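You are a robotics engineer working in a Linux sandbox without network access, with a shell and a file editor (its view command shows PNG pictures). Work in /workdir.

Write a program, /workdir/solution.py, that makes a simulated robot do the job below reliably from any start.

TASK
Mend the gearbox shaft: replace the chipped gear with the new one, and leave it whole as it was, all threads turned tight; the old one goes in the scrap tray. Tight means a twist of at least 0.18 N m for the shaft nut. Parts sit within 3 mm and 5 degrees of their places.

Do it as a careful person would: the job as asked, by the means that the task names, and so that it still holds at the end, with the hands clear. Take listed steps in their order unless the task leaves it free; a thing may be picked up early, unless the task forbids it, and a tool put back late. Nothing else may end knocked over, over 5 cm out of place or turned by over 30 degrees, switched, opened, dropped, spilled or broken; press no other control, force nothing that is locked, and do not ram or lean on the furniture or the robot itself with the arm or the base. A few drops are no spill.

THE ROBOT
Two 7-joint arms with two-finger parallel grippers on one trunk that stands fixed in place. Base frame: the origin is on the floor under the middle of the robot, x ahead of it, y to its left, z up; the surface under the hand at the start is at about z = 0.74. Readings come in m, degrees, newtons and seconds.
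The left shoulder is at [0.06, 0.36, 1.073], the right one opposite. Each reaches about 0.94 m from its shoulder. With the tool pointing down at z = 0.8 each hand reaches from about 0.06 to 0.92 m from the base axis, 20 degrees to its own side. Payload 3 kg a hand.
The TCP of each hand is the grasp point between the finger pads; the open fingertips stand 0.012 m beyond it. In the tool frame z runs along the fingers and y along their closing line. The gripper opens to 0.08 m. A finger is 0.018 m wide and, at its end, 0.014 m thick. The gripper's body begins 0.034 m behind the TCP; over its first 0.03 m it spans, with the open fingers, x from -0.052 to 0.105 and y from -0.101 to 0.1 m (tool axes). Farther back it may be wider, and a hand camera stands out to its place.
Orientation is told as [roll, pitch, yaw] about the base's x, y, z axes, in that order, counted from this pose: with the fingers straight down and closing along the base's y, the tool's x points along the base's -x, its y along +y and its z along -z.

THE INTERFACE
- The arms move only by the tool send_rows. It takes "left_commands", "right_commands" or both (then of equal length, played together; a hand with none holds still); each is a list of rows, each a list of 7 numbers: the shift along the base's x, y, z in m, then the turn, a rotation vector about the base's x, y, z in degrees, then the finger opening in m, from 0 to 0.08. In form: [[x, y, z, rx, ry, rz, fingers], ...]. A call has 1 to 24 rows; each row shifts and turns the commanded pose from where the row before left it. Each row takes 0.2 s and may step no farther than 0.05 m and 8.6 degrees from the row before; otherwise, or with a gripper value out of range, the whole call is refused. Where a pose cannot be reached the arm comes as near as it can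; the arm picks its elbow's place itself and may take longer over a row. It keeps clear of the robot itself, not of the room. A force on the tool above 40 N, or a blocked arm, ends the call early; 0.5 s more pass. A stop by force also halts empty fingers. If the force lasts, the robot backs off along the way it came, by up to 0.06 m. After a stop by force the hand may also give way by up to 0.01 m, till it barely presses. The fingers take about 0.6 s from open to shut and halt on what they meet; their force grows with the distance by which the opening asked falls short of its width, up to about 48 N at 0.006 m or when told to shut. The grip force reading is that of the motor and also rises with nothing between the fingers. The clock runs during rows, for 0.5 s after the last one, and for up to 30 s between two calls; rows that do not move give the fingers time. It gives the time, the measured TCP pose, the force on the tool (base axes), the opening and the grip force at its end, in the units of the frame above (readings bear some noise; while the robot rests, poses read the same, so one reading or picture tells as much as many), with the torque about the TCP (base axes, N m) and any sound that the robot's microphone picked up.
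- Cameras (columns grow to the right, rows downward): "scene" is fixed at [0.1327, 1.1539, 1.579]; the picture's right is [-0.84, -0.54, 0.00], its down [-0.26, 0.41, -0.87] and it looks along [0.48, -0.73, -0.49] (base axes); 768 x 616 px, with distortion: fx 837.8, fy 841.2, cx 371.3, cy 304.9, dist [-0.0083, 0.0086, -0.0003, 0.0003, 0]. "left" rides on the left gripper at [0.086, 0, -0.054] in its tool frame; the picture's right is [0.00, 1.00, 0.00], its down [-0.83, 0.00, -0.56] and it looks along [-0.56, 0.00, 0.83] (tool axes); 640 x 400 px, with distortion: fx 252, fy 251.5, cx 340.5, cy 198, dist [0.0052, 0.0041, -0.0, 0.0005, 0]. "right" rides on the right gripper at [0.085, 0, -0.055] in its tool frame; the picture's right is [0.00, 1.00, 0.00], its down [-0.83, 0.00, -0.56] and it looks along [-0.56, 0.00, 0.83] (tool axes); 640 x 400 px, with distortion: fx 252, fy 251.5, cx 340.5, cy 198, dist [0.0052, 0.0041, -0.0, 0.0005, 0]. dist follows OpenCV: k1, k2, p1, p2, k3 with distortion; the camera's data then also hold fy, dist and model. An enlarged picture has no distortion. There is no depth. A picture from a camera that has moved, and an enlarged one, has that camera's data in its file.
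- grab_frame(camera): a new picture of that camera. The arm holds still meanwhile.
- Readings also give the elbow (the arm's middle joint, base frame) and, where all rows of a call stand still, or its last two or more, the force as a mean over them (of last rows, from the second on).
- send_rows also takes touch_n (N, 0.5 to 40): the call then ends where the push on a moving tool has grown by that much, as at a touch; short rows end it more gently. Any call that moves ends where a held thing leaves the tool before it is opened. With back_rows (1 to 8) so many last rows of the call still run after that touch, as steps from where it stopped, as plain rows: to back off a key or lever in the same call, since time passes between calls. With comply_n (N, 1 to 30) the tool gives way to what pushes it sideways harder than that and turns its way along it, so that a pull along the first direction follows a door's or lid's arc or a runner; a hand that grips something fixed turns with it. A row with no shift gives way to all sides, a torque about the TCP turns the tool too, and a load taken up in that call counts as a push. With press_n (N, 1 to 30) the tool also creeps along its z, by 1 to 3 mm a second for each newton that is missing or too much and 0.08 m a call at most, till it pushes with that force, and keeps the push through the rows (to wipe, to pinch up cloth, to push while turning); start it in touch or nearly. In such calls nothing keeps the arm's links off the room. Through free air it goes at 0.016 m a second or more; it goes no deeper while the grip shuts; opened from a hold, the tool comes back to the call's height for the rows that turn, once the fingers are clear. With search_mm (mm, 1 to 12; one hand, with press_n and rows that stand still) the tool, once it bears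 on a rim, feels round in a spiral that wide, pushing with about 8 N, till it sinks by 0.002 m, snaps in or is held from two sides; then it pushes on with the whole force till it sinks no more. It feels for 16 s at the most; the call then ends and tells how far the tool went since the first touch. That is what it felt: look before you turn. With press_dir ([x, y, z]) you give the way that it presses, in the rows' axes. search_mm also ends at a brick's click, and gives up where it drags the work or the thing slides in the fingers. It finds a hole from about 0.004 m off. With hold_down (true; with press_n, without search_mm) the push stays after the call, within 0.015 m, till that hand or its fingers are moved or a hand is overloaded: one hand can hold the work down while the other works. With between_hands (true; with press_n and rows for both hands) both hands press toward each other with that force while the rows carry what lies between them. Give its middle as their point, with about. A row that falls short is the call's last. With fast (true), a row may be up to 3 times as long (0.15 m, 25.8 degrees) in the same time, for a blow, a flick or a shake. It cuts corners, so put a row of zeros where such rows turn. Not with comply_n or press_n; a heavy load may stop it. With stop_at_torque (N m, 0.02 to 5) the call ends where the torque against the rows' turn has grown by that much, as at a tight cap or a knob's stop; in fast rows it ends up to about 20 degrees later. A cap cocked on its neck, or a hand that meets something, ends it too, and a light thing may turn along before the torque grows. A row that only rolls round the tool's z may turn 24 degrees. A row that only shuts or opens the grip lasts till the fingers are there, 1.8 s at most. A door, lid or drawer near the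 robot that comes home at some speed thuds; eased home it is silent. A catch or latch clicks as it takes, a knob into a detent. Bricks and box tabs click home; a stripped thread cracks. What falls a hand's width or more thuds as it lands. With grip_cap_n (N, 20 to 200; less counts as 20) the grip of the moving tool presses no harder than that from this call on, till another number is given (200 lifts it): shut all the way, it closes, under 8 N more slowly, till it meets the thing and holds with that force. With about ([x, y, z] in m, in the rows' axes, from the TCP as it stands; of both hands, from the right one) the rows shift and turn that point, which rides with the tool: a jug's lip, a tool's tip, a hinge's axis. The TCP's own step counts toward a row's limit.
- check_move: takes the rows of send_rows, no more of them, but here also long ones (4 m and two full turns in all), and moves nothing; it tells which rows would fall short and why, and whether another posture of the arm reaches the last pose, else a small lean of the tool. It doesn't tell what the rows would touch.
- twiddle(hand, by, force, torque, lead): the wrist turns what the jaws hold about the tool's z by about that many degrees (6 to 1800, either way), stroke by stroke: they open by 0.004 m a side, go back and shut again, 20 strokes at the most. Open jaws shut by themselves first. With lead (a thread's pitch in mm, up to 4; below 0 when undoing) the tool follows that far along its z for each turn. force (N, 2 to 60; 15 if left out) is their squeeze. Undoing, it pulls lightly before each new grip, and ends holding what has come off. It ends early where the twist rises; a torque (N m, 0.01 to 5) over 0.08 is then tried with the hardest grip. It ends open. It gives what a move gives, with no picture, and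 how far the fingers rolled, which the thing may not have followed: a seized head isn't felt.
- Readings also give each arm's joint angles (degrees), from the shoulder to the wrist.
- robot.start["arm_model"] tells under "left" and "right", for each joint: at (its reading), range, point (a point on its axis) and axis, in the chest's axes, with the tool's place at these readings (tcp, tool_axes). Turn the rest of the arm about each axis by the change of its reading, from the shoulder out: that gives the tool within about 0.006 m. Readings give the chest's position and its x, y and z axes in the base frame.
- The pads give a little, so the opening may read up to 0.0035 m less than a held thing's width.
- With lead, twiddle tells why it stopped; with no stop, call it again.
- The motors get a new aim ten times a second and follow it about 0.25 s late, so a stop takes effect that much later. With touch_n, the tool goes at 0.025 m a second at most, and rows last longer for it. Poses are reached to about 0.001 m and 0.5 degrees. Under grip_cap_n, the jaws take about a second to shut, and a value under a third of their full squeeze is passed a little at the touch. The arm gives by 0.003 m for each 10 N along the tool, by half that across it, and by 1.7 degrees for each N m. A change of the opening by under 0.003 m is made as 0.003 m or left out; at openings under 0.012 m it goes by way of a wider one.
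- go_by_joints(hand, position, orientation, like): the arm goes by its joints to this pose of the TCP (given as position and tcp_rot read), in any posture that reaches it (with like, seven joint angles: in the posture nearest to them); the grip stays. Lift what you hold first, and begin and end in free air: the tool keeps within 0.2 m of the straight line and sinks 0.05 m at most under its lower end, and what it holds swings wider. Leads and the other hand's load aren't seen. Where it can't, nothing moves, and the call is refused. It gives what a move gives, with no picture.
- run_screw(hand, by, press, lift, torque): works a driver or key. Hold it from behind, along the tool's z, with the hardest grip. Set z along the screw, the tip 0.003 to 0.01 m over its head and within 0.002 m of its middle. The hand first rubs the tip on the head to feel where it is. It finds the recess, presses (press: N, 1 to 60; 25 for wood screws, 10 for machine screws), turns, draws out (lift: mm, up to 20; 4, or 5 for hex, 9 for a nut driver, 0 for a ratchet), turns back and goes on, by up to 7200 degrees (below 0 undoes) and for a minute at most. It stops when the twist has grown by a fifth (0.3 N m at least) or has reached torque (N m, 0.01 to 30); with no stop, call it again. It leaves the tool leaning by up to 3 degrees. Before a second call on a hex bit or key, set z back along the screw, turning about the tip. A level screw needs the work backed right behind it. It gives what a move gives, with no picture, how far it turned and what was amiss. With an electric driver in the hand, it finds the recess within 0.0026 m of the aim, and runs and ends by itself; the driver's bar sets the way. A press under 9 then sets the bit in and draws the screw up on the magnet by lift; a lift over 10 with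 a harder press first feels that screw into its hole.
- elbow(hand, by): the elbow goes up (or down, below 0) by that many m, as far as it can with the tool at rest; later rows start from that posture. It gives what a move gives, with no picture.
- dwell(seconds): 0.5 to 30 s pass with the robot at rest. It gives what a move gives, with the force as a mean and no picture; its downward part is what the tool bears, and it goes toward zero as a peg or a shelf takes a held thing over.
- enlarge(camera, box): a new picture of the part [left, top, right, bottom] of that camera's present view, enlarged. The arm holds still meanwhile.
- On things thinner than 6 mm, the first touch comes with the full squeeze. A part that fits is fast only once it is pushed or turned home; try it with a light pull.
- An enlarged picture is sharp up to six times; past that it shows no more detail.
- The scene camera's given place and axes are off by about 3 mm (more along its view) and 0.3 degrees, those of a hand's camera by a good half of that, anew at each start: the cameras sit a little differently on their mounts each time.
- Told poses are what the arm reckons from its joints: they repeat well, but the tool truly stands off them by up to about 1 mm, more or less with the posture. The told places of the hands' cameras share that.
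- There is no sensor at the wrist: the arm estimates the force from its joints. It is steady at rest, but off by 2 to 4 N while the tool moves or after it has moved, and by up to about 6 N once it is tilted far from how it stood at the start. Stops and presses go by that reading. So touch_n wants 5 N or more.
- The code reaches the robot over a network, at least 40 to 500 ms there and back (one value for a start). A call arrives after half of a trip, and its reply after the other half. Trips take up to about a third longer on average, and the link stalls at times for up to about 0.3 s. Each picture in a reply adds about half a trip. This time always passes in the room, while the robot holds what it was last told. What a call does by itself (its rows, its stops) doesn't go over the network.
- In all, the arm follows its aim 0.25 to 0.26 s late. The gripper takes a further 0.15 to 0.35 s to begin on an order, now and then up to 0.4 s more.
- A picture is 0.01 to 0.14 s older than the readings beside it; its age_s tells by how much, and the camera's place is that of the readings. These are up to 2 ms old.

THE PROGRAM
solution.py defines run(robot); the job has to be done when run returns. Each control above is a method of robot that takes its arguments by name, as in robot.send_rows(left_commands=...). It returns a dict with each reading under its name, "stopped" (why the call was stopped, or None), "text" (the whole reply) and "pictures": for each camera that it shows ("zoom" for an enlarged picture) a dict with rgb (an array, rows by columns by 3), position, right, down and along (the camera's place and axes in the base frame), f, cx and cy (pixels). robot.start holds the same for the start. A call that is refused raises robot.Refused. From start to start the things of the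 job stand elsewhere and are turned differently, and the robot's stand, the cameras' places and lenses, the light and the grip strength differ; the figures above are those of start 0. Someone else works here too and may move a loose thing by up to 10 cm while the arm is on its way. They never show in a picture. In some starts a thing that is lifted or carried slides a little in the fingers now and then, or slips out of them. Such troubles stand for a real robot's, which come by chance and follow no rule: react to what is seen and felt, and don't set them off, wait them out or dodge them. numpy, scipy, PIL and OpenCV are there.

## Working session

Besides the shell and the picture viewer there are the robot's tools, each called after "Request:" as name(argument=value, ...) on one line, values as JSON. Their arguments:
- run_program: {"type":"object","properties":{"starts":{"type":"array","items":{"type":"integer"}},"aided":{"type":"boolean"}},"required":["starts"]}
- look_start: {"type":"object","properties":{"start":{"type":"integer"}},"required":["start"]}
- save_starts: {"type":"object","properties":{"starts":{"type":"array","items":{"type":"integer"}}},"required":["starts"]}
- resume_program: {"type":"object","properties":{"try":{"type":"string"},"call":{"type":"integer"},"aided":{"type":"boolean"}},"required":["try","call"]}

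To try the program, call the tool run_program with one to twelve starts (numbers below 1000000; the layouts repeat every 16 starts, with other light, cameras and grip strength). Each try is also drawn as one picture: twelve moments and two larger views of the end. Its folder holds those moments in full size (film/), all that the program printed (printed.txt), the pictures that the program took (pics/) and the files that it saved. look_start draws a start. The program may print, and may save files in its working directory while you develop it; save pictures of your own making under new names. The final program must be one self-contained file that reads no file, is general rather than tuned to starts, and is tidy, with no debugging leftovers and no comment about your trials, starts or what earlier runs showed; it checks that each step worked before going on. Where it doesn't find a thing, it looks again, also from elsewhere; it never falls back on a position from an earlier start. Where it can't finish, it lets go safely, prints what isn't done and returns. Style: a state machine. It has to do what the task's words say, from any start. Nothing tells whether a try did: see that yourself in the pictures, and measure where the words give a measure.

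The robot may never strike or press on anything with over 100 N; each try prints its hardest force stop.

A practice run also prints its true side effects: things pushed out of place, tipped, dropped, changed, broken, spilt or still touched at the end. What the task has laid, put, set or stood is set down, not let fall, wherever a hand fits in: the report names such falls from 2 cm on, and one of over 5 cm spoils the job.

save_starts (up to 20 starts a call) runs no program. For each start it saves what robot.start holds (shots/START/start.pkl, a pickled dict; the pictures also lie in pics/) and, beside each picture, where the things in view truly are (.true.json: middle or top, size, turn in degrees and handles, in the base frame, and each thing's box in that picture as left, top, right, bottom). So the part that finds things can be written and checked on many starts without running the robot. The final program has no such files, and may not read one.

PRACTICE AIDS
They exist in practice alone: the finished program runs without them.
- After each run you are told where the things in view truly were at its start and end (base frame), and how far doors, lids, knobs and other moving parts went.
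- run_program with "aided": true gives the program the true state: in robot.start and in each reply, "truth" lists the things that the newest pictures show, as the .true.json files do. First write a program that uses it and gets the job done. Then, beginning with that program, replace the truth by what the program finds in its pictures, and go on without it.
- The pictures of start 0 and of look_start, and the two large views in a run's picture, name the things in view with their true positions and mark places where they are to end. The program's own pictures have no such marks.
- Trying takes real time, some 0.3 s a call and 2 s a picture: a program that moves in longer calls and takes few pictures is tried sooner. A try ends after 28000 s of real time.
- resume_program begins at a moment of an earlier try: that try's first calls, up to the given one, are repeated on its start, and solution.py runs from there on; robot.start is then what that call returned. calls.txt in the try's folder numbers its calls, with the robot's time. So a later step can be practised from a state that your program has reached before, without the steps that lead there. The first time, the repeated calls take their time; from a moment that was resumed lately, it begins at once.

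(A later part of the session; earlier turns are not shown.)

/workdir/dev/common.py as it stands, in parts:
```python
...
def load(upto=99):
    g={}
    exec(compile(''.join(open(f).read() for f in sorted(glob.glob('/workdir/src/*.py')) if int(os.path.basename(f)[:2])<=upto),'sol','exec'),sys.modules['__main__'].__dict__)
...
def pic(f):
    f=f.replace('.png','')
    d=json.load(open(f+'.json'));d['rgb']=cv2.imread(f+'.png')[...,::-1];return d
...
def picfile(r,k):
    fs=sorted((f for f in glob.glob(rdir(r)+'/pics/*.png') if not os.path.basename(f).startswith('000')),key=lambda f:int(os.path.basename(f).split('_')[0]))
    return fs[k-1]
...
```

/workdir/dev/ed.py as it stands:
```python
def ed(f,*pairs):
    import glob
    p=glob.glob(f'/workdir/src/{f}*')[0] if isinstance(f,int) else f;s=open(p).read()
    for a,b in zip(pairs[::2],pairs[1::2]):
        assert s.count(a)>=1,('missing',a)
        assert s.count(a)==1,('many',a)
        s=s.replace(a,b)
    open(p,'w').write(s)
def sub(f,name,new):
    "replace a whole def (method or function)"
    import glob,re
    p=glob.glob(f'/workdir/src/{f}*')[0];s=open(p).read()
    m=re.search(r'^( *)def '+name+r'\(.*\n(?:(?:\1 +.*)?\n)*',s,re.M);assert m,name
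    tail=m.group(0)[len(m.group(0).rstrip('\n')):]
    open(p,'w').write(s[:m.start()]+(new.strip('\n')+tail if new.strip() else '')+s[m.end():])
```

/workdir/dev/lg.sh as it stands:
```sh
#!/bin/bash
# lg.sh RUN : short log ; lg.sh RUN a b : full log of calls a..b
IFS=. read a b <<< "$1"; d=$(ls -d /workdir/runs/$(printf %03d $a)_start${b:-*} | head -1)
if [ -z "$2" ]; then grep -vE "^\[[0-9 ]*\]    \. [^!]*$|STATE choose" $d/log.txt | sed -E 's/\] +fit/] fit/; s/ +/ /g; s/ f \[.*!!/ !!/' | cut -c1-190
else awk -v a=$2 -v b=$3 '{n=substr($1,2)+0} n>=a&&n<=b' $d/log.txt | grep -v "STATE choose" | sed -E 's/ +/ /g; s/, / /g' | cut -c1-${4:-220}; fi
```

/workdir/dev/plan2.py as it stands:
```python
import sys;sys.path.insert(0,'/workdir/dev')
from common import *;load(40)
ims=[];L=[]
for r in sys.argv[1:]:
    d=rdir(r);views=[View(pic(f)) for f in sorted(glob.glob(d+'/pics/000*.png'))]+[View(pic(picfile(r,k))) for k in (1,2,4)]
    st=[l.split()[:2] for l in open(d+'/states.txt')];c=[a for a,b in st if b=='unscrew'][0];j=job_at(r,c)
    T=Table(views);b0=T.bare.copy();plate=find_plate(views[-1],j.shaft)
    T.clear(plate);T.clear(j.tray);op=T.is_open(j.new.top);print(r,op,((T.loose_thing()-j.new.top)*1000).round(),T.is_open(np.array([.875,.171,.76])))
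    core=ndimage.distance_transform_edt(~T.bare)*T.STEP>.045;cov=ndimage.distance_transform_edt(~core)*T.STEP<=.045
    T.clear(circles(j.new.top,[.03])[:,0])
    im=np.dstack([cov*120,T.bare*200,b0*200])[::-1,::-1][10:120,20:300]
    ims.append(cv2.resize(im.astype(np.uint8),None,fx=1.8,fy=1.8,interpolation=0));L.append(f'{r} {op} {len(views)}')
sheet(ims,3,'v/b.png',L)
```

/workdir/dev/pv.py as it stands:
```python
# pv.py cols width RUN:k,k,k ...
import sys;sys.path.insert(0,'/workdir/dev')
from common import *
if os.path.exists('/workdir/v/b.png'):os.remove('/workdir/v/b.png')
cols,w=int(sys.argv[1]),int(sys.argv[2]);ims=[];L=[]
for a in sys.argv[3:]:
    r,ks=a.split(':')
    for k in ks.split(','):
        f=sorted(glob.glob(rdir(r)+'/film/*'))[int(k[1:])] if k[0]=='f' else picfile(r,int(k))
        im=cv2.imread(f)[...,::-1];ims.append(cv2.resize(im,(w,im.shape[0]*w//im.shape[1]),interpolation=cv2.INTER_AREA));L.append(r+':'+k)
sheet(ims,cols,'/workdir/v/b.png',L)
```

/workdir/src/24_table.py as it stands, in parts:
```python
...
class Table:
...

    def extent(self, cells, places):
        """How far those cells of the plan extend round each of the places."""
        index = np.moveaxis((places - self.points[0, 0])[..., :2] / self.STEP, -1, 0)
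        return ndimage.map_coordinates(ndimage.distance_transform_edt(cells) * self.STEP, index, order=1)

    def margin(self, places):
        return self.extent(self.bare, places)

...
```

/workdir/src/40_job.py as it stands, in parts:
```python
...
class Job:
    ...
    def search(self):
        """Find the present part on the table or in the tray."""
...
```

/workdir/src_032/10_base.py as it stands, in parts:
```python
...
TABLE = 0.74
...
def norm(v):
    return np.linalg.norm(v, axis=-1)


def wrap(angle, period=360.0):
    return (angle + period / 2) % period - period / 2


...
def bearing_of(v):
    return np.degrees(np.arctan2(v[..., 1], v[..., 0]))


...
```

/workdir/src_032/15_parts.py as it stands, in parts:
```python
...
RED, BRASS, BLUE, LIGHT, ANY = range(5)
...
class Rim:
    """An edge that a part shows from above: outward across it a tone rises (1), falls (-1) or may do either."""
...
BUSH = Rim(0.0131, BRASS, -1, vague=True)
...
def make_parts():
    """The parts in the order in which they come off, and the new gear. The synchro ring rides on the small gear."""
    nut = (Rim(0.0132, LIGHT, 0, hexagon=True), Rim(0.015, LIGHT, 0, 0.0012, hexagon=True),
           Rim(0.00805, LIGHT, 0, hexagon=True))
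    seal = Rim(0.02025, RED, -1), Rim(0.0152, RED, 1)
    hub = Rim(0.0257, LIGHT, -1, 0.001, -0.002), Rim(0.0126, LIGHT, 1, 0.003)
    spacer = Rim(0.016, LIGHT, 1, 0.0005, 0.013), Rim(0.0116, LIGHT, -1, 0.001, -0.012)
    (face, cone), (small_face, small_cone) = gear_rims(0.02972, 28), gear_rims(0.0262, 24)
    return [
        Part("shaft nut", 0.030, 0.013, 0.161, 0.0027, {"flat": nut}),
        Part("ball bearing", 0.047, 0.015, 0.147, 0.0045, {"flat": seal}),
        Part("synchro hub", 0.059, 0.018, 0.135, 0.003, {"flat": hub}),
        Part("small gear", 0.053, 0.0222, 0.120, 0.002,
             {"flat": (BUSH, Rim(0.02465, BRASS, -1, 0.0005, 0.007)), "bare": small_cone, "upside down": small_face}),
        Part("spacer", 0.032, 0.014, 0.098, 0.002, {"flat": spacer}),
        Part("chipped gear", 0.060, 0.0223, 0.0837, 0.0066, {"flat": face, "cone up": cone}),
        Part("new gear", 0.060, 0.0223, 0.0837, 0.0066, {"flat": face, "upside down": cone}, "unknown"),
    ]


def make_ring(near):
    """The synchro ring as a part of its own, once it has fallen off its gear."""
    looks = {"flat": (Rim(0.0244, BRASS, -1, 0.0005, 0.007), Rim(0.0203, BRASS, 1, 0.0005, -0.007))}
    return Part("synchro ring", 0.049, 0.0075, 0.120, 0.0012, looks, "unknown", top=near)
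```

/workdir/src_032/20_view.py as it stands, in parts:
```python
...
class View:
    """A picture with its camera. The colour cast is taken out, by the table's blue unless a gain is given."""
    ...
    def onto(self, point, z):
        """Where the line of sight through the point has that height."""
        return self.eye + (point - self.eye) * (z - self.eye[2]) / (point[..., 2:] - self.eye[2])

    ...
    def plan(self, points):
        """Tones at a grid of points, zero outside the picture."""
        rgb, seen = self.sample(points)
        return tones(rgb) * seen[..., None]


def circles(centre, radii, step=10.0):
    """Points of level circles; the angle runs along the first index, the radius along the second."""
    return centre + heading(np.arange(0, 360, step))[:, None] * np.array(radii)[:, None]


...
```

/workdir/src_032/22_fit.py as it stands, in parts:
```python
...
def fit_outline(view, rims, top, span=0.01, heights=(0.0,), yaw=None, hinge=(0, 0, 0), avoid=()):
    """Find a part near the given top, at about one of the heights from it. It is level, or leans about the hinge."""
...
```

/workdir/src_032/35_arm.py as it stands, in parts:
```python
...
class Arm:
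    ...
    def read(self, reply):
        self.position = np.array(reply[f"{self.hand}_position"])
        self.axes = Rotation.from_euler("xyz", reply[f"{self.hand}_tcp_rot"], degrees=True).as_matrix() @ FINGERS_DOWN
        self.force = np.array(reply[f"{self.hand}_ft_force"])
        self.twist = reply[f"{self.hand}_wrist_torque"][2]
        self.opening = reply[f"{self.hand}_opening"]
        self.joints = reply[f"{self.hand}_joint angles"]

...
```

```bash
cd /workdir && python - <<'E'
import sys;sys.path.insert(0,'dev')
from ed import *
sub(24,'extent','''
    def extent(self, cells, places):
        """How far those cells of the plan extend round each of the places."""
        index = (places - self.points[0, 0]).reshape(-1, 3)[:, :2].T / self.STEP
        extents = ndimage.map_coordinates(ndimage.distance_transform_edt(cells) * self.STEP, index, order=1)
        return extents.reshape(places.shape[:-1])
''')
E
python dev/plan2.py 32.0 32.1 32.2 29.3 32.4 32.5 29.6 32.7 32.8 32.9 32.10 32.11 29.12 32.13 32.14 29.15; dev/lg.sh 32.2 121 140;  python dev/pv.py 3 400 32.2:23,24,25
```

```text
32.0 True [ -0.  -6. -22.] False
32.1 True [  3.  -2. -22.] True
32.2 True [  1.   0. -22.] True
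29.3 True [  4.   1. -22.] True
32.4 True [  3.  -0. -22.] True
32.5 True [  6.   8. -22.] True
29.6 True [  0.  -4. -22.] True
32.7 True [  0.  -2. -22.] False
32.8 True [ -2.  -2. -22.] True
32.9 True [ 12.  -1. -22.] False
32.10 True [  0.  -5. -22.] True
32.11 True [  7.  -1. -22.] True
29.12 True [  3.  -0. -22.] True
32.13 True [  9.  -1. -22.] True
32.14 True [ -2.  -6. -22.] True
29.15 True [  5.  -4. -22.] True
[121 245] fit #22 synchro hub [0.6635 0.2798 0.755 ] moved [ -3.9 -2.4 -13. ] yaw 0.0 lean 0.0 sup 0.83/0.82 ERR [-0.5 0.8 -3. ] yaw -78.0 tilt 0
[121 245] STATE pull_off small gear
[122 248] . l 6 d [ 39.8 -158.1 -120. ] 13.0 p [0.7667 0.1703 0.9401] f [-1.0 2.4 1.0] tz -0.18 o 0.0725 0.0 q [ 18 31 -3 102 -65 24 -88]
[123 249] . l 1 d [0. 0. 0.] 0.0 p [0.7666 0.1704 0.9403] f [-0.9 2.7 1.0] tz -0.18 o 0.0725 0.0 q [ 18 31 -3 102 -65 24 -88]
[124 253] . l 18 d [ 0. 0. -85.3] 0.0 p [0.7662 0.1704 0.8557] f [0.0 2.7 1.8] tz -0.22 o 0.0725 0.0 q [ 21 41 -7 99 -74 20 -76]
[125 254] . l 1 d [ 0.4 -0.9 -1. ] 0.0 p [0.7665 0.1692 0.8545] f [0.3 3.4 1.9] tz -0.17 o 0.0725 0.0 q [ 21 41 -7 98 -74 20 -76]
[126 256] . l 1 d [0. 0. 0.] 0.0 p [0.7669 0.1694 0.8548] f [-0.5 2.8 2.2] tz -0.15 o 0.0512 45.7 q [ 21 41 -7 98 -74 20 -76]
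[127 260] . l 18 d [ 0. 0. 85.3] 0.0 p [0.767 0.1702 0.9387] f [-1.5 0.3 0.1] tz -0.09 o 0.0465 43.7 q [ 18 31 -3 102 -65 24 -88]
[127 260] STATE park small gear
[128 264] . l 11 d [ -44.8 213. -148.1] 17.0 p [0.7222 0.3832 0.7909] f [0.1 1.2 1.5] tz 0.0 o 0.0462 41.9 q [ 16 42 -21 107 -92 13 -50]
[129 264] fit #23 small gear [0.7252 0.3856 0.7808] moved [ -0.2 -0. -15.4] yaw 0.0 lean 0.0 sup 0.38/0.00 ERR [-44.8 215.6 -79.2] yaw -89.0 tilt 0
[130 267] . l 11 d [ 0. 0. -41.] 0.0 p [0.7224 0.383 0.7591] f [-1.2 0.9 0.8] tz 0.0 o 0.0462 41.7 q [ 16 47 -21 104 -96 13 -44] !! stopped in row 11 (left hand): the force on the tool changed by as much as was asked; th
[131 268] . l 3 d [ 0. 0. -8.2] 0.0 p [0.7225 0.383 0.7591] f [-0.8 1.2 1.0] tz 0.04 o 0.0462 41.7 q [ 16 47 -21 104 -96 13 -44] !! stopped in row 3 (left hand): the force on the tool changed by as much as was asked; the
[132 269] . l 2 d [0. 0. 0.] 0.0 p [0.7225 0.383 0.7591] f [-0.6 1.1 0.6] tz 0.05 o 0.0731 0.0 q [ 16 47 -21 104 -96 13 -44]
[133 271] . l 6 d [ -0. 0. 180.9] 0.0 p [0.722 0.3826 0.9395] f [-0.5 1.5 0.8] tz -0.06 o 0.0731 0.1 q [ 13 22 -16 117 -71 19 -79]
[133 271] STATE pull_off spacer
[134 273] . l 7 d [ 44.1 -213.5 0. ] -17.0 p [0.7657 0.1696 0.9394] f [-1.5 1.7 -0.1] tz -0.05 o 0.0521 0.2 q [ 20 31 -5 102 -64 24 -88]
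[135 274] . l 1 d [0. 0. 0.] 0.0 p [0.7656 0.1693 0.9394] f [-1.3 1.9 -0.7] tz -0.01 o 0.0521 0.0 q [ 20 31 -5 102 -64 24 -88]
[136 278] . l 20 d [ 0. 0. -99.1] 0.0 p [0.7665 0.1693 0.8403] f [-0.9 3.1 1.8] tz -0.21 o 0.0521 0.1 q [ 23 43 -10 98 -74 18 -74]
[137 280] . l 1 d [0. 0. 0.] 0.0 p [0.7664 0.1693 0.8403] f [-0.6 2.9 1.4] tz -0.2 o 0.0515 44.8 q [ 23 43 -10 98 -74 18 -74]
[137 280] SETBACK the spacer is not in the fingers
[137 280] STATE recover spacer
[138 285] . l 20 d [ 0. 0. 99.1] 0.0 p [0.7664 0.1697 0.9398] f [-0.6 2.6 -1.8] tz -0.19 o 0.0512 44.8 q [ 20 31 -4 102 -64 24 -88]
[139 288] . l 9 d [-150.4 4.3 -148.1] -3.0 p [0.6155 0.173 0.7916] f [0.2 2.4 -1.5] tz -0.11 o 0.0512 44.6 q [ 31 33 -13 121 -110 20 -36]
[139 288] SETBACK the spacer is not in the fingers
[139 288] STATE recover spacer
[140 293] . l 24 d [ 0. 0. 118.4] 0.0 p [0.6152 0.1731 0.909 ] f [-1.1 2.6 -2.0] tz -0.21 o 0.0512 44.8 q [ 31 16 -14 129 -89 20 -61]
```

View /workdir/v/b.png

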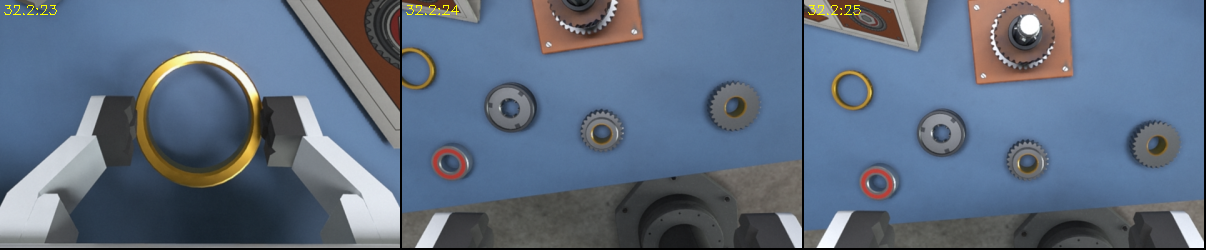

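```bash
cd /workdir && python - <<'E'
import glob,re,numpy as np
R={}
for d in sorted(glob.glob('runs/02[0-9]_*')+glob.glob('runs/032_*')):
    st=None
    try:L=open(d+'/log.txt').read().split('\n')
    except:continue
    for l in L:
        m=re.search(r'STATE (\w+) (.*)',l)
        if m:st=m.groups()
        m=re.search(r' o ([\d.]+) ([\d.]+) q',l)
        if m and float(m[2])>25 and float(m[1])>.01 and st[0] in('pull_off','park','fetch','slide_on','scrap','unscrew','screw'):R.setdefault(st[1],[]).append(round(float(m[1])*2000)/2)
for k,v in R.items():
    u,c=np.unique(v,return_counts=True);print(k,dict(zip(u.tolist(),c.tolist())))
E
cat dev/dist.py; cat dev/inhand.py
```

```text
import re,glob,sys,collections,numpy as np
D=collections.defaultdict(list)
for d in sorted(sum((glob.glob(f'/workdir/runs/{int(r):03d}_*') for r in sys.argv[1:]),[])):
    try:F=[eval(l) for l in open(d+'/fits.txt')]
    except: continue
    L=[l for l in open(d+'/log.txt') if ' fit #' in l];best={}
    for f,l in zip(F,L):
        if f['a'][:1]!=[.02] or not f['truth']:continue
        s,w=map(float,re.search(r'sup ([\d.]+)/([\d.]+)',l).groups());e=np.array(re.search(r'ERR \[(.*?)\]',l).group(1).split(),float);t=f['truth']['tilt']
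        kind='other' if np.hypot(*e[:2])>25 else 'level' if min(t,180-t)<4 else 'lean'
        key=(f['name'],kind,'far' if f['eye'][2]>1 else 'near')
        if s+w>best.get(f['k'],(0,))[0]:best[f['k']]=(s+w,key,(s,w,t,d[14:17]+'.'+d.split('start')[1]+':%d'%f['k']))
    for _,k,v in best.values():D[k].append(v)
for k in sorted(D):
    v=sorted(D[k],key=lambda x:(x[0]+x[1])*(1 if k[1]=='level' else -1))
    print(*k,len(v),' '.join(f'{s:.2f}/{w:.2f}'+(f'@{t}' if k[1]=='lean' else '')+(f'({r})' if i<2 else '') for i,(s,w,t,r) in enumerate(v[:5])))
import sys,time;sys.path.insert(0,'/workdir/dev')
from common import *;load(30)
R={}
for d in sorted(sum((glob.glob(f'/workdir/runs/{int(r):03d}_*') for r in sys.argv[2:]),[])):
    r=re.sub(r'.*/0*(\d+)_start',r'\1.',d)
    for l in open(d+'/fits.txt'):
        f=eval(l);t=f['truth']
        if not f['held'] or not t or not re.search(sys.argv[1],f['name']):continue
        P=[p for p in make_parts() if p.name==f['name']][0]
        v=View(pic(picfile(r,f['k'])),0,1.);v.eye=np.array(f['eye']);y=v.axes[:,0]*[1,1,0];y/=norm(y)
        top=np.array([*t['centre'][:2],np.mean(t['foot_top_z'])+P.height/2])
        t0=time.time();s=fit_outline(v,P.rims,np.array(f['top']),.006,(0,.003,-.003,-.006),bearing_of(y) if 'nut' in P.name else None,y*(P.width in(.03,.047)))
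        e=(s.top-top)*1000;R.setdefault(P.name,[]).append([*e,s.lean,t['tilt'],s.support,time.time()-t0])
        if P.name!='chipped gear' and (norm(e)>1.5 or t['tilt']>1 or abs(s.lean)>2 or s.support<.5):print(r,f['k'],P.name,e.round(1),'lean %.1f'%s.lean,t['tilt'],'%.2f/%.2f'%(s.support,s.weakest))
for n,a in R.items():a=np.array(a);print(n,len(a),a.mean(0).round(2),a.std(0).round(2))Traceback (most recent call last):
  File "<stdin>", line 11, in <module>
TypeError: 'NoneType' object is not subscriptable
```

```bash
cd /workdir && python - <<'E'
import glob,re,numpy as np
R={}
for d in sorted(glob.glob('runs/02[0-9]_*')+glob.glob('runs/032_*')):
    st=('','')
    try:L=open(d+'/log.txt').read().split('\n')
    except:continue
    for l in L:
        m=re.search(r'STATE (\w+) (.*)',l)
        if m:st=m.groups()
        m=re.search(r' o ([\d.]+) ([\d.]+) q',l)
        if m and float(m[2])>25 and float(m[1])>.01 and st[0] in('pull_off','park','fetch','slide_on','scrap','unscrew','screw'):R.setdefault(st[1],[]).append(round(float(m[1])*2000)/2)
for k,v in R.items():
    u,c=np.unique(v,return_counts=True);print(k,dict(zip(u.tolist(),c.tolist())))
E
python dev/dist.py 26 29 32 | cut -c1-170
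cat > dev/nutrim.py <<'E'
import sys,time;sys.path.insert(0,'/workdir/dev')
from common import *;load(30)
from multiprocessing import Pool
J=[]
for d in sorted(sum((glob.glob(f'/workdir/runs/{int(r):03d}_*') for r in sys.argv[1:]),[])):
    r=re.sub(r'.*/0*(\d+)_start',r'\1.',d)
    for l in open(d+'/fits.txt'):
        f=eval(l);t=f['truth']
        if t and 'nut' in f['name'] and f['a'] and f['a'][0]<.05 and min(t['tilt'],180-t['tilt'])<4:
            top=np.array([*t['centre'][:2],np.mean(t['foot_top_z'])+.0065])
            if norm((top-f['top'])[:2])<.015:J.append((r,f,top))
def one(j):
    r,f,top=j;v=View(pic(picfile(r,f['k'])),0,View(pic(picfile(r,4))).gain);v.eye=np.array(f['eye']);o=[];y=v.axes[:,0]*[1,1,0];y/=norm(y)
    for tone in (LIGHT,ANY):
        rims=(Rim(0.0132, tone, 0, hexagon=True), Rim(0.015, tone, 0, 0.0012, hexagon=True),Rim(0.00805, tone, 0, hexagon=True))
        s=fit_outline(v,rims,np.array(f['top']),*f['a'][:2],**(dict(yaw=bearing_of(y),hinge=y) if f['held'] else {}))
        o.append([*(s.top-top)*1000,wrap(s.yaw-f['truth']['yaw']+15,30)-15 if 0 else wrap(s.yaw-f['truth']['yaw'],30),s.support,s.weakest])
    return ('held' if f['held'] else 'table' if top[2]<.8 else 'shaft'),o
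R={}
for k,o in Pool(8).map(one,J):R.setdefault(k,[]).append(o)
for k,a in R.items():
    a=np.array(a)
    for i in (0,1):print(k,len(a),i,'mean',a[:,i].mean(0).round(2),'std',a[:,i,:4].std(0).round(2),'min',a[:,i,4:].min(0).round(2))
E
nproc; python dev/nutrim.py 26 29 32
```

```text
shaft nut {29.0: 344, 29.5: 1593, 30.0: 1}
ball bearing {45.0: 91, 45.5: 39, 46.0: 173, 46.5: 75}
synchro hub {14.5: 1, 57.5: 13, 58.0: 93, 58.5: 201, 59.0: 11}
small gear {46.0: 3, 46.5: 14, 47.5: 1, 48.0: 2, 50.5: 54, 51.0: 26, 51.5: 65, 52.0: 209}
spacer {22.0: 1, 30.0: 63, 30.5: 171, 31.0: 120, 51.5: 1}
chipped gear {57.5: 51, 58.0: 47, 58.5: 33, 59.0: 195, 59.5: 11}
new gear {57.5: 64, 58.0: 36, 58.5: 28, 59.0: 66, 59.5: 25}
ball bearing level far 10 0.64/0.29(026.5:16) 0.83/0.66(026.5:18) 0.96/0.93 0.98/0.96 1.00/1.00
ball bearing level near 24 0.88/0.88(032.10:40) 1.00/1.00(026.1:42) 1.00/1.00 1.00/1.00 1.00/1.00
chipped gear lean far 5 0.54/0.38@19(032.14:44) 0.51/0.38@19(032.14:41) 0.47/0.34@19 0.45/0.36@19 0.21/0.20@90
chipped gear lean near 5 0.53/0.36@19(032.14:35) 0.45/0.38@19(032.14:45) 0.38/0.38@19 0.38/0.38@19 0.36/0.36@19
chipped gear level far 36 0.42/0.36(029.3:31) 0.60/0.23(026.6:27) 0.61/0.25 0.44/0.43 0.62/0.32
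chipped gear level near 35 0.67/0.57(026.11:24) 0.72/0.54(032.13:21) 0.75/0.57 0.72/0.64 0.76/0.61
chipped gear other far 17 0.74/0.48(026.6:41) 0.63/0.41(026.6:63) 0.63/0.39 0.62/0.38 0.62/0.36
chipped gear other near 2 0.09/0.07(029.11:24) 0.02/0.00(029.3:21)
new gear lean far 6 0.48/0.30@33(032.13:37) 0.42/0.30@33(032.13:34) 0.38/0.34@33 0.39/0.32@33 0.38/0.27@33
new gear lean near 3 0.30/0.27@33(032.13:38) 0.29/0.25@33(032.13:41) 0.29/0.20@33
new gear level far 90 0.88/0.77(032.8:28) 0.88/0.84(026.9:12) 0.88/0.86 0.89/0.88 0.90/0.88
new gear level near 43 0.80/0.61(032.8:29) 0.85/0.70(026.3:31) 0.84/0.71 0.86/0.71 0.88/0.79
new gear other far 6 0.28/0.20(032.7:15) 0.28/0.18(032.0:17) 0.22/0.21 0.22/0.14 0.18/0.16
new gear other near 1 0.07/0.04(026.5:29)
shaft nut level far 18 0.61/0.16(032.10:62) 0.66/0.34(029.5:41) 0.67/0.36 0.66/0.38 0.65/0.39
shaft nut level near 35 0.40/0.21(032.5:55) 0.60/0.07(032.14:72) 0.42/0.25 0.59/0.09 0.50/0.21
shaft nut other far 12 0.48/0.41(032.14:85) 0.45/0.41(032.14:70) 0.47/0.36 0.44/0.32 0.42/0.27
small gear level far 16 0.62/0.23(026.1:35) 0.72/0.45(032.1:34) 0.71/0.59 0.68/0.62 0.80/0.70
small gear level near 35 0.75/0.50(032.1:52) 0.75/0.50(032.9:36) 0.76/0.52 0.77/0.54 0.75/0.61
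small gear other far 54 0.50/0.00(032.7:78) 0.50/0.00(032.7:82) 0.50/0.00 0.50/0.00 0.50/0.00
spacer level far 4 0.80/0.75(032.9:21) 0.86/0.79(032.0:42) 0.83/0.82 0.94/0.93
spacer level near 26 0.72/0.59(032.9:34) 0.77/0.55(032.1:49) 0.80/0.61 0.82/0.68 0.83/0.68
spacer other far 2 0.34/0.21(029.6:35) 0.23/0.16(029.6:44)
synchro hub lean far 1 0.72/0.50@19(032.11:23)
synchro hub level far 36 0.81/0.62(026.2:42) 0.84/0.70(026.7:39) 0.86/0.73 0.80/0.80 0.87/0.75
synchro hub level near 55 0.70/0.52(029.5:34) 0.72/0.66(026.2:46) 0.77/0.66 0.81/0.66 0.79/0.68
synchro hub other near 1 0.03/0.00(026.2:43)
2
shaft 52 0 mean [ 0.32 -0.1   0.39 -0.06  0.83  0.62] std [0.34 0.58 0.43 0.22] min [0.73 0.25]
shaft 52 1 mean [ 0.34 -0.1   0.73 -0.02  0.93  0.85] std [0.34 0.57 0.4  0.22] min [0.88 0.79]
held 48 0 mean [ 0.61  0.17  0.55 -0.1   0.73  0.59] std [0.74 0.63 0.5  0.49] min [0.44 0.21]
held 48 1 mean [ 0.66  0.15  0.65 -0.15  0.8   0.68] std [0.77 0.68 0.59 0.48] min [0.58 0.36]
table 53 0 mean [ 0.45 -0.23 -0.79  0.08  0.64  0.4 ] std [0.67 0.74 1.15 0.45] min [0.4  0.07]
table 53 1 mean [ 0.42 -0.2  -0.5   0.1   0.74  0.55] std [0.69 0.75 0.88 0.41] min [0.5  0.16]
```

```bash
cd /workdir && python - <<'E'
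import sys;sys.path.insert(0,'dev')
from ed import *
ed(15,'''    nut = (Rim(0.0132, LIGHT, 0, hexagon=True), Rim(0.015, LIGHT, 0, 0.0012, hexagon=True),
           Rim(0.00805, LIGHT, 0, hexagon=True))
''','''    nut = (Rim(0.0132, ANY, 0, hexagon=True), Rim(0.015, ANY, 0, 0.0012, hexagon=True),
           Rim(0.00805, ANY, 0, hexagon=True))
''')
E
cat > dev/confuse.py <<'E'
import sys,time;sys.path.insert(0,'/workdir/dev')
from common import *;load(30)
from multiprocessing import Pool
J=[];cnt={};seen=set()
for d in sorted(sum((glob.glob(f'/workdir/runs/{int(r):03d}_*') for r in sys.argv[1:]),[])):
    r=re.sub(r'.*/0*(\d+)_start',r'\1.',d)
    for l in open(d+'/fits.txt'):
        f=eval(l);t=f['truth']
        if t and f['a'][:1]==[.02] and f['eye'][2]>1:
            P=[p for p in make_parts() if p.name==f['name']][0]
            top=np.array([*t['centre'][:2],np.mean(t['foot_top_z'])+P.height/2]);key=f['name']+('' if min(t['tilt'],180-t['tilt'])<4 else ' lean')+' flip'*(t['tilt']>120)
            if norm((top-f['top'])[:2])<.015 and (r,key) not in seen and cnt.get(key,0)<6:J.append((r,f,top,key));seen.add((r,key));cnt[key]=cnt.get(key,0)+1
def one(j):
    r,f,top,key=j;v=View(pic(picfile(r,f['k'])),0,View(pic(picfile(r,4))).gain);v.eye=np.array(f['eye']);o={}
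    for P in make_parts()+[make_ring(0)]:
        if P.name=='chipped gear':continue
        for pose,rims in P.looks.items():
            near=v.onto(top,TABLE+P.height+.01);d=.025*(v.eye[2]-near[2])
            s=fit_outline(v,rims,near,.02,(0,d,-d));o[P.name+' '+pose]=(s.support,s.weakest,(s.top[2]-TABLE-P.height)*1000)
    return key,o
R={}
for k,o in Pool(2).map(one,J):
    for m,x in o.items():R.setdefault((m,k),[]).append(x)
for k,a in sorted(R.items()):
    a=[x for x in a if x[0]>.3 and x[1]>.12 and -11<x[2]<35]
    if a:print(k[0],'<-',k[1],':',' '.join('%.2f/%.2f@%.0f'%x for x in sorted(a)[::-1]))
E
time python dev/confuse.py 32 29 26
```

```text
ball bearing flat <- ball bearing : 1.00/1.00@-2 1.00/1.00@-4 1.00/1.00@-4 1.00/1.00@-4 0.98/0.96@-4 0.58/0.16@-5
ball bearing flat <- ball bearing flip : 1.00/1.00@-3 0.96/0.93@-4
ball bearing flat <- chipped gear flip : 0.38/0.21@-1
ball bearing flat <- small gear : 0.34/0.34@-3
new gear flat <- chipped gear : 0.88/0.77@2 0.87/0.73@2 0.85/0.70@2 0.76/0.61@-1 0.64/0.36@-2 0.51/0.32@10
new gear flat <- chipped gear flip : 0.54/0.16@10
new gear flat <- new gear : 0.97/0.95@-3 0.96/0.93@-2 0.96/0.93@-2 0.96/0.91@-2 0.91/0.89@-3 0.90/0.88@-3
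new gear flat <- new gear flip : 0.59/0.18@-4
new gear flat <- new gear lean : 0.35/0.30@5
new gear flat <- small gear : 0.48/0.12@25
new gear upside down <- chipped gear : 0.65/0.30@-2 0.64/0.36@7 0.64/0.38@6 0.63/0.27@10 0.46/0.34@11 0.44/0.30@15
new gear upside down <- chipped gear flip : 0.91/0.89@2
new gear upside down <- new gear : 0.80/0.70@7 0.77/0.61@7 0.73/0.52@5 0.68/0.36@7 0.65/0.30@7 0.64/0.29@6
new gear upside down <- new gear flip : 0.88/0.77@-2
new gear upside down <- new gear lean : 0.34/0.27@7
new gear upside down <- small gear : 0.60/0.20@-6 0.59/0.18@6 0.50/0.16@10
shaft nut flat <- ball bearing : 0.34/0.23@28
shaft nut flat <- chipped gear flip : 0.40/0.34@25
shaft nut flat <- chipped gear lean : 0.31/0.25@15
shaft nut flat <- new gear flip : 0.34/0.23@-1
shaft nut flat <- shaft nut : 1.00/1.00@-2 0.94/0.84@-1 0.93/0.84@-2 0.89/0.82@-2 0.86/0.79@-0 0.85/0.75@-2
shaft nut flat <- shaft nut flip : 0.94/0.86@6 0.88/0.84@-1
shaft nut flat <- small gear : 0.38/0.36@18 0.36/0.32@26 0.35/0.27@26 0.33/0.25@32
small gear bare <- chipped gear : 0.62/0.23@23 0.41/0.18@29 0.40/0.18@26
small gear bare <- chipped gear flip : 0.52/0.12@16
small gear bare <- new gear : 0.62/0.23@18 0.62/0.23@18 0.55/0.25@18
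small gear bare <- new gear flip : 0.56/0.12@8
small gear bare <- small gear : 0.81/0.75@-3 0.74/0.48@-0 0.71/0.43@26 0.71/0.43@-3 0.70/0.39@-2
small gear flat <- chipped gear : 0.38/0.14@34
small gear flat <- new gear flip : 0.62/0.23@32
small gear flat <- small gear : 0.87/0.80@-1 0.73/0.46@13 0.73/0.46@7 0.70/0.57@-4 0.69/0.64@-4 0.51/0.16@16
small gear upside down <- chipped gear : 0.62/0.25@15 0.62/0.23@16 0.60/0.20@15 0.58/0.25@16 0.53/0.12@20
small gear upside down <- chipped gear flip : 0.54/0.18@34
small gear upside down <- new gear : 0.59/0.18@10 0.59/0.18@9 0.58/0.16@19
small gear upside down <- new gear flip : 0.63/0.27@-1
small gear upside down <- new gear lean : 0.31/0.16@5
small gear upside down <- small gear : 0.70/0.46@-11 0.70/0.39@-10 0.65/0.43@30 0.64/0.29@13 0.62/0.25@13 0.62/0.25@-0
spacer flat <- ball bearing : 0.36/0.32@6
spacer flat <- spacer : 0.94/0.93@-2 0.85/0.77@-2 0.83/0.82@-3 0.80/0.77@-3
synchro hub flat <- small gear : 0.71/0.43@-8 0.66/0.50@-7 0.62/0.43@-6
synchro hub flat <- synchro hub : 0.96/0.93@-1 0.94/0.88@-2 0.93/0.86@-2 0.86/0.84@-2 0.85/0.71@-2 0.81/0.62@-1
synchro hub flat <- synchro hub flip : 0.80/0.80@-3
synchro hub flat <- synchro hub lean : 0.73/0.52@4
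synchro ring flat <- small gear : 0.82/0.77@16 0.75/0.57@16 0.73/0.71@17 0.69/0.52@16 0.62/0.52@15 0.39/0.38@34
real	0m57.644s
user	1m37.770s
sys	0m6.444s
```

```bash
cd /workdir && cat > dev/ringtone.py <<'E'
import sys,time;sys.path.insert(0,'/workdir/dev')
from common import *;load(30)
R={};Z=[]
for d in sorted(sum((glob.glob(f'/workdir/runs/{int(r):03d}_*') for r in sys.argv[1:]),[])):
    r=re.sub(r'.*/0*(\d+)_start',r'\1.',d);g=View(pic(picfile(r,4))).gain;ks=set()
    for l in open(d+'/fits.txt'):
        f=eval(l);t=f['truth']
        if t and f['a'][:1]==[.02] and f['k'] not in ks:
            ks.add(f['k']);P=[p for p in make_parts() if p.name==f['name']][0]
            top=np.array([*t['centre'][:2],np.mean(t['foot_top_z'])+P.height/2])
            if norm((top-f['top'])[:2])>.015:continue
            v=View(pic(picfile(r,f['k'])),0,g);v.eye=np.array(f['eye']);p=v.plan(circles(top,(.022,.023)))
            R.setdefault(P.name,[]).append((round(float(((p[...,BRASS]>.12)&(p[...,BRASS]>p[...,RED])).mean()),2),round(float(np.median(p[...,BRASS])),2),round(float(np.median(p[...,RED])),2),f'{r}:{f["k"]}'))
for k,a in R.items():a=sorted(a);print(k,a[-2:] if 'small' not in k else a[:22])
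E
python dev/ringtone.py 26 29 32; grep -h "fit.*shaft nut" runs/029*/log.txt | awk '$8>0.89 && $8<0.91' | sed -E 's/.*nut \[ *[0-9.]+ +[-0-9.]+ +([0-9.]+).*/\1/' | sort | tr '\n' ' '; grep -h "shaft nut" runs/029_start10/fits.txt | head -1
```

```text
new gear [(0.0, 0.01, -0.0, '32.9:27'), (0.0, 0.02, -0.0, '29.12:31')]
chipped gear [(0.0, 0.08, 0.13, '32.1:37'), (0.0, 0.08, 0.15, '26.2:27')]
spacer [(0.0, -0.07, -0.07, '29.6:33'), (0.0, -0.07, -0.07, '32.9:34')]
small gear [(0.0, 0.02, 0.0, '26.3:40'), (0.0, 0.02, 0.0, '26.3:55'), (0.0, 0.03, 0.0, '26.3:46'), (0.0, 0.03, 0.0, '26.3:49'), (0.0, 0.04, 0.0, '26.3:43'), (0.0, 0.04, 0.0, '26.3:52'), (0.0, 0.04, 0.0, '26.3:64'), (0.0, 0.04, 0.0, '26.3:67'), (0.0, 0.05, 0.01, '26.3:58'), (0.07, 0.05, 0.0, '26.3:61'), (0.1, -0.0, -0.01, '32.0:49'), (0.18, 0.08, 0.01, '26.1:35'), (0.61, 0.15, 0.02, '26.1:37'), (0.62, 0.21, 0.04, '32.14:55'), (0.72, 0.23, 0.05, '26.14:34'), (0.76, 0.21, 0.07, '29.12:35'), (0.76, 0.24, 0.09, '32.10:33'), (0.78, 0.24, 0.09, '26.3:44'), (0.78, 0.24, 0.09, '26.3:53'), (0.78, 0.24, 0.09, '26.3:59'), (0.78, 0.24, 0.09, '26.3:65'), (0.78, 0.24, 0.09, '26.3:68')]
synchro hub [(0.0, 0.01, -0.0, '29.9:33'), (0.0, 0.01, -0.0, '32.9:39')]
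ball bearing [(0.0, 0.01, -0.0, '32.10:48'), (0.0, 0.02, 0.0, '32.7:27')]
shaft nut [(0.0, -0.06, -0.06, '32.4:40'), (0.0, 0.05, 0.1, '32.11:18')]
{'k': 13, 'name': 'shaft nut', 'eye': [0.7773549390921166, 0.16854419350179276, 1.0352761086240068], 'top': [0.7702243548337487, 0.169174244576034, 0.901], 'a': [0.005, [0.0, -0.005, 0.005]], 'truth': {'name': 'shaft nut', 'centre': [0.77, 0.17, 0.895], 'size': [0.03, 0.035, 0.013], 'yaw': -90.0, 'tilt': 0, 'foot_top_z': [0.888, 0.901], 'n': 29}, 'state': 'unscrew', 'held': False}
```

```bash
cd /workdir && python dev/pv.py 4 330 26.1:35,37 32.0:49 26.3:61 29.6:35 29.3:31 32.14:44 32.13:37; grep -h "fit.*shaft nut \[" runs/029*/log.txt runs/032*/log.txt | sed -E 's/.*nut \[ *[0-9.]+ +[-0-9.]+ +([0-9.]+).*/\1/' | awk '$1>0.89 && $1<0.91' | sort | tr '\n' ' '; grep "fit #35" runs/026_start1/log.txt
```

```text
0.9004 0.9005 0.9006 0.9007 0.9008 0.9011 0.9011 0.9011 0.9012 0.9012 0.9013 0.9013 0.9013 0.9013 0.9014 0.9014 0.9014 0.9014 0.9014 0.9015 0.9015 0.9016 0.9016 0.9016 0.9016 0.9016 0.9017 0.9017 0.9018 0.9018 0.9018 0.9018 0.9018 0.9018 0.9018 0.9019 0.9019 0.9026 [227 449]  fit #35 small gear [0.8322 0.3261 0.7567] moved [ -0.3  -0.9 -15.5] yaw -0.0 sup 0.62/0.23 ERR [ 1.2 -0.9 -5.3] yaw -75.0 tilt 0
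[227 449]  fit #35 small gear [0.7495 0.2158 0.7821] moved [ -77.6 -111.4    9.9] yaw 0.0 sup 0.04/0.00 ERR [ -81.5 -111.2   20.1] yaw -75.0 tilt 0
[227 449]  fit #35 small gear [0.9341 0.3032 0.7622] moved [107. -24. -10.] yaw 0.0 sup 0.00/0.00 ERR [103.1 -23.8   0.2] yaw -75.0 tilt 0
```

View /workdir/v/b.png

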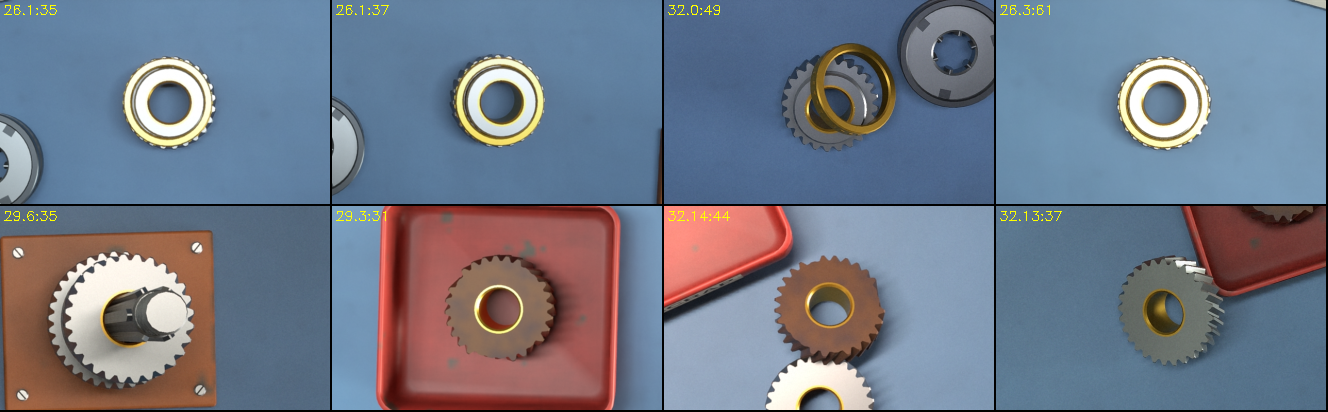

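```bash
cd /workdir && cat > dev/ring2.py <<'E'
import sys,time;sys.path.insert(0,'/workdir/dev')
from common import *;load(30)
R=[];P=make_parts()[3]
for d in sorted(sum((glob.glob(f'/workdir/runs/{int(r):03d}_*') for r in sys.argv[1:]),[])):
    r=re.sub(r'.*/0*(\d+)_start',r'\1.',d);ks=set()
    if not os.path.exists(d+'/fits.txt'):continue
    for l in open(d+'/fits.txt'):
        f=eval(l);t=f['truth']
        if f['name']==P.name and t and f['a'][:1]==[.02] and f['k'] not in ks:
            ks.add(f['k']);top=np.array([*t['centre'][:2],np.mean(t['foot_top_z'])+P.height/2])
            if norm((top-f['top'])[:2])>.015:continue
            v=View(pic(picfile(r,f['k'])));v.eye=np.array(f['eye']);p=v.plan(circles(top,np.linspace(.019,.025,13)))
            b=p[...,BRASS].max(1);o=''
            if np.median(b)<.25:
                near=np.array(f['top']);dd=.025*(v.eye[2]-near[2])
                for pose,rims in [*P.looks.items(),('new',(BUSH,Rim(0.02465, ANY, 0, 0.0005, 0.007)))]:
                    s=fit_outline(v,rims,near,.02,(0,dd,-dd));o+=' %s %.2f/%.2f@%.0f'%(pose[:4],s.support,s.weakest,(s.top[2]-top[2])*1000)
            R.append((round(float(np.median(b)),2),round(float(np.percentile(b,20)),2),f'{r}:{f["k"]}',t['tilt'],o))
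for x in sorted(R)[:24]:print(*x)
E
python dev/ring2.py 26 29 30 31 32
```

```text
0.01 0.01 31.15:3 180  flat 0.62/0.23@21 bare 0.61/0.21@15 upsi 0.87/0.73@-2 new 0.62/0.25@23
0.01 0.01 31.15:7 9  flat 0.31/0.05@13 bare 0.47/0.25@9 upsi 0.40/0.16@14 new 0.38/0.16@21
0.01 0.01 32.0:49 0  flat 0.51/0.14@3 bare 0.81/0.75@-3 upsi 0.64/0.41@30 new 0.53/0.20@9
0.02 0.01 31.15:4 180  flat 0.58/0.18@-4 bare 0.64/0.32@2 upsi 0.86/0.71@-0 new 0.70/0.39@6
0.18 0.15 26.1:35 0  flat 0.72/0.45@13 bare 0.74/0.48@0 upsi 0.71/0.41@-10 new 0.74/0.48@1
0.19 0.18 26.3:55 0  flat 0.86/0.79@-1 bare 0.70/0.46@-2 upsi 0.70/0.46@-11 new 0.79/0.66@-9
0.2 0.18 26.1:37 0  flat 0.81/0.71@-5 bare 0.64/0.29@-2 upsi 0.62/0.50@14 new 0.84/0.68@-9
0.2 0.18 26.3:43 0  flat 0.86/0.79@-1 bare 0.70/0.46@-2 upsi 0.70/0.46@-11 new 0.78/0.62@1
0.2 0.18 26.3:46 0  flat 0.87/0.80@-0 bare 0.70/0.46@-2 upsi 0.70/0.46@-11 new 0.78/0.62@-9
0.2 0.18 26.3:49 0  flat 0.88/0.82@-1 bare 0.70/0.46@-2 upsi 0.70/0.46@-11 new 0.78/0.62@-9
0.2 0.18 26.3:52 0  flat 0.86/0.79@-1 bare 0.70/0.46@-2 upsi 0.67/0.41@9 new 0.83/0.73@-10
0.2 0.18 26.3:58 0  flat 0.87/0.80@-1 bare 0.70/0.46@-2 upsi 0.70/0.46@-10 new 0.84/0.75@-9
0.2 0.18 26.3:61 0  flat 0.88/0.82@-1 bare 0.70/0.46@-2 upsi 0.70/0.46@-11 new 0.79/0.66@-10
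0.2 0.18 26.3:64 0  flat 0.88/0.82@-1 bare 0.70/0.46@-2 upsi 0.70/0.46@-10 new 0.78/0.62@-9
0.2 0.18 26.3:67 0  flat 0.88/0.84@-1 bare 0.67/0.41@18 upsi 0.70/0.46@9 new 0.82/0.71@-10
0.21 0.17 26.3:40 0  flat 0.87/0.80@-1 bare 0.70/0.46@-1 upsi 0.70/0.46@-11 new 0.76/0.59@-9
0.25 0.2 26.14:34 0 
0.25 0.21 32.10:33 0 
0.25 0.23 26.1:38 0 
0.26 0.19 32.14:55 0 
0.26 0.22 32.1:52 0 
0.26 0.24 26.3:44 0 
0.26 0.25 26.7:35 0 
0.26 0.26 32.9:19 0 
```

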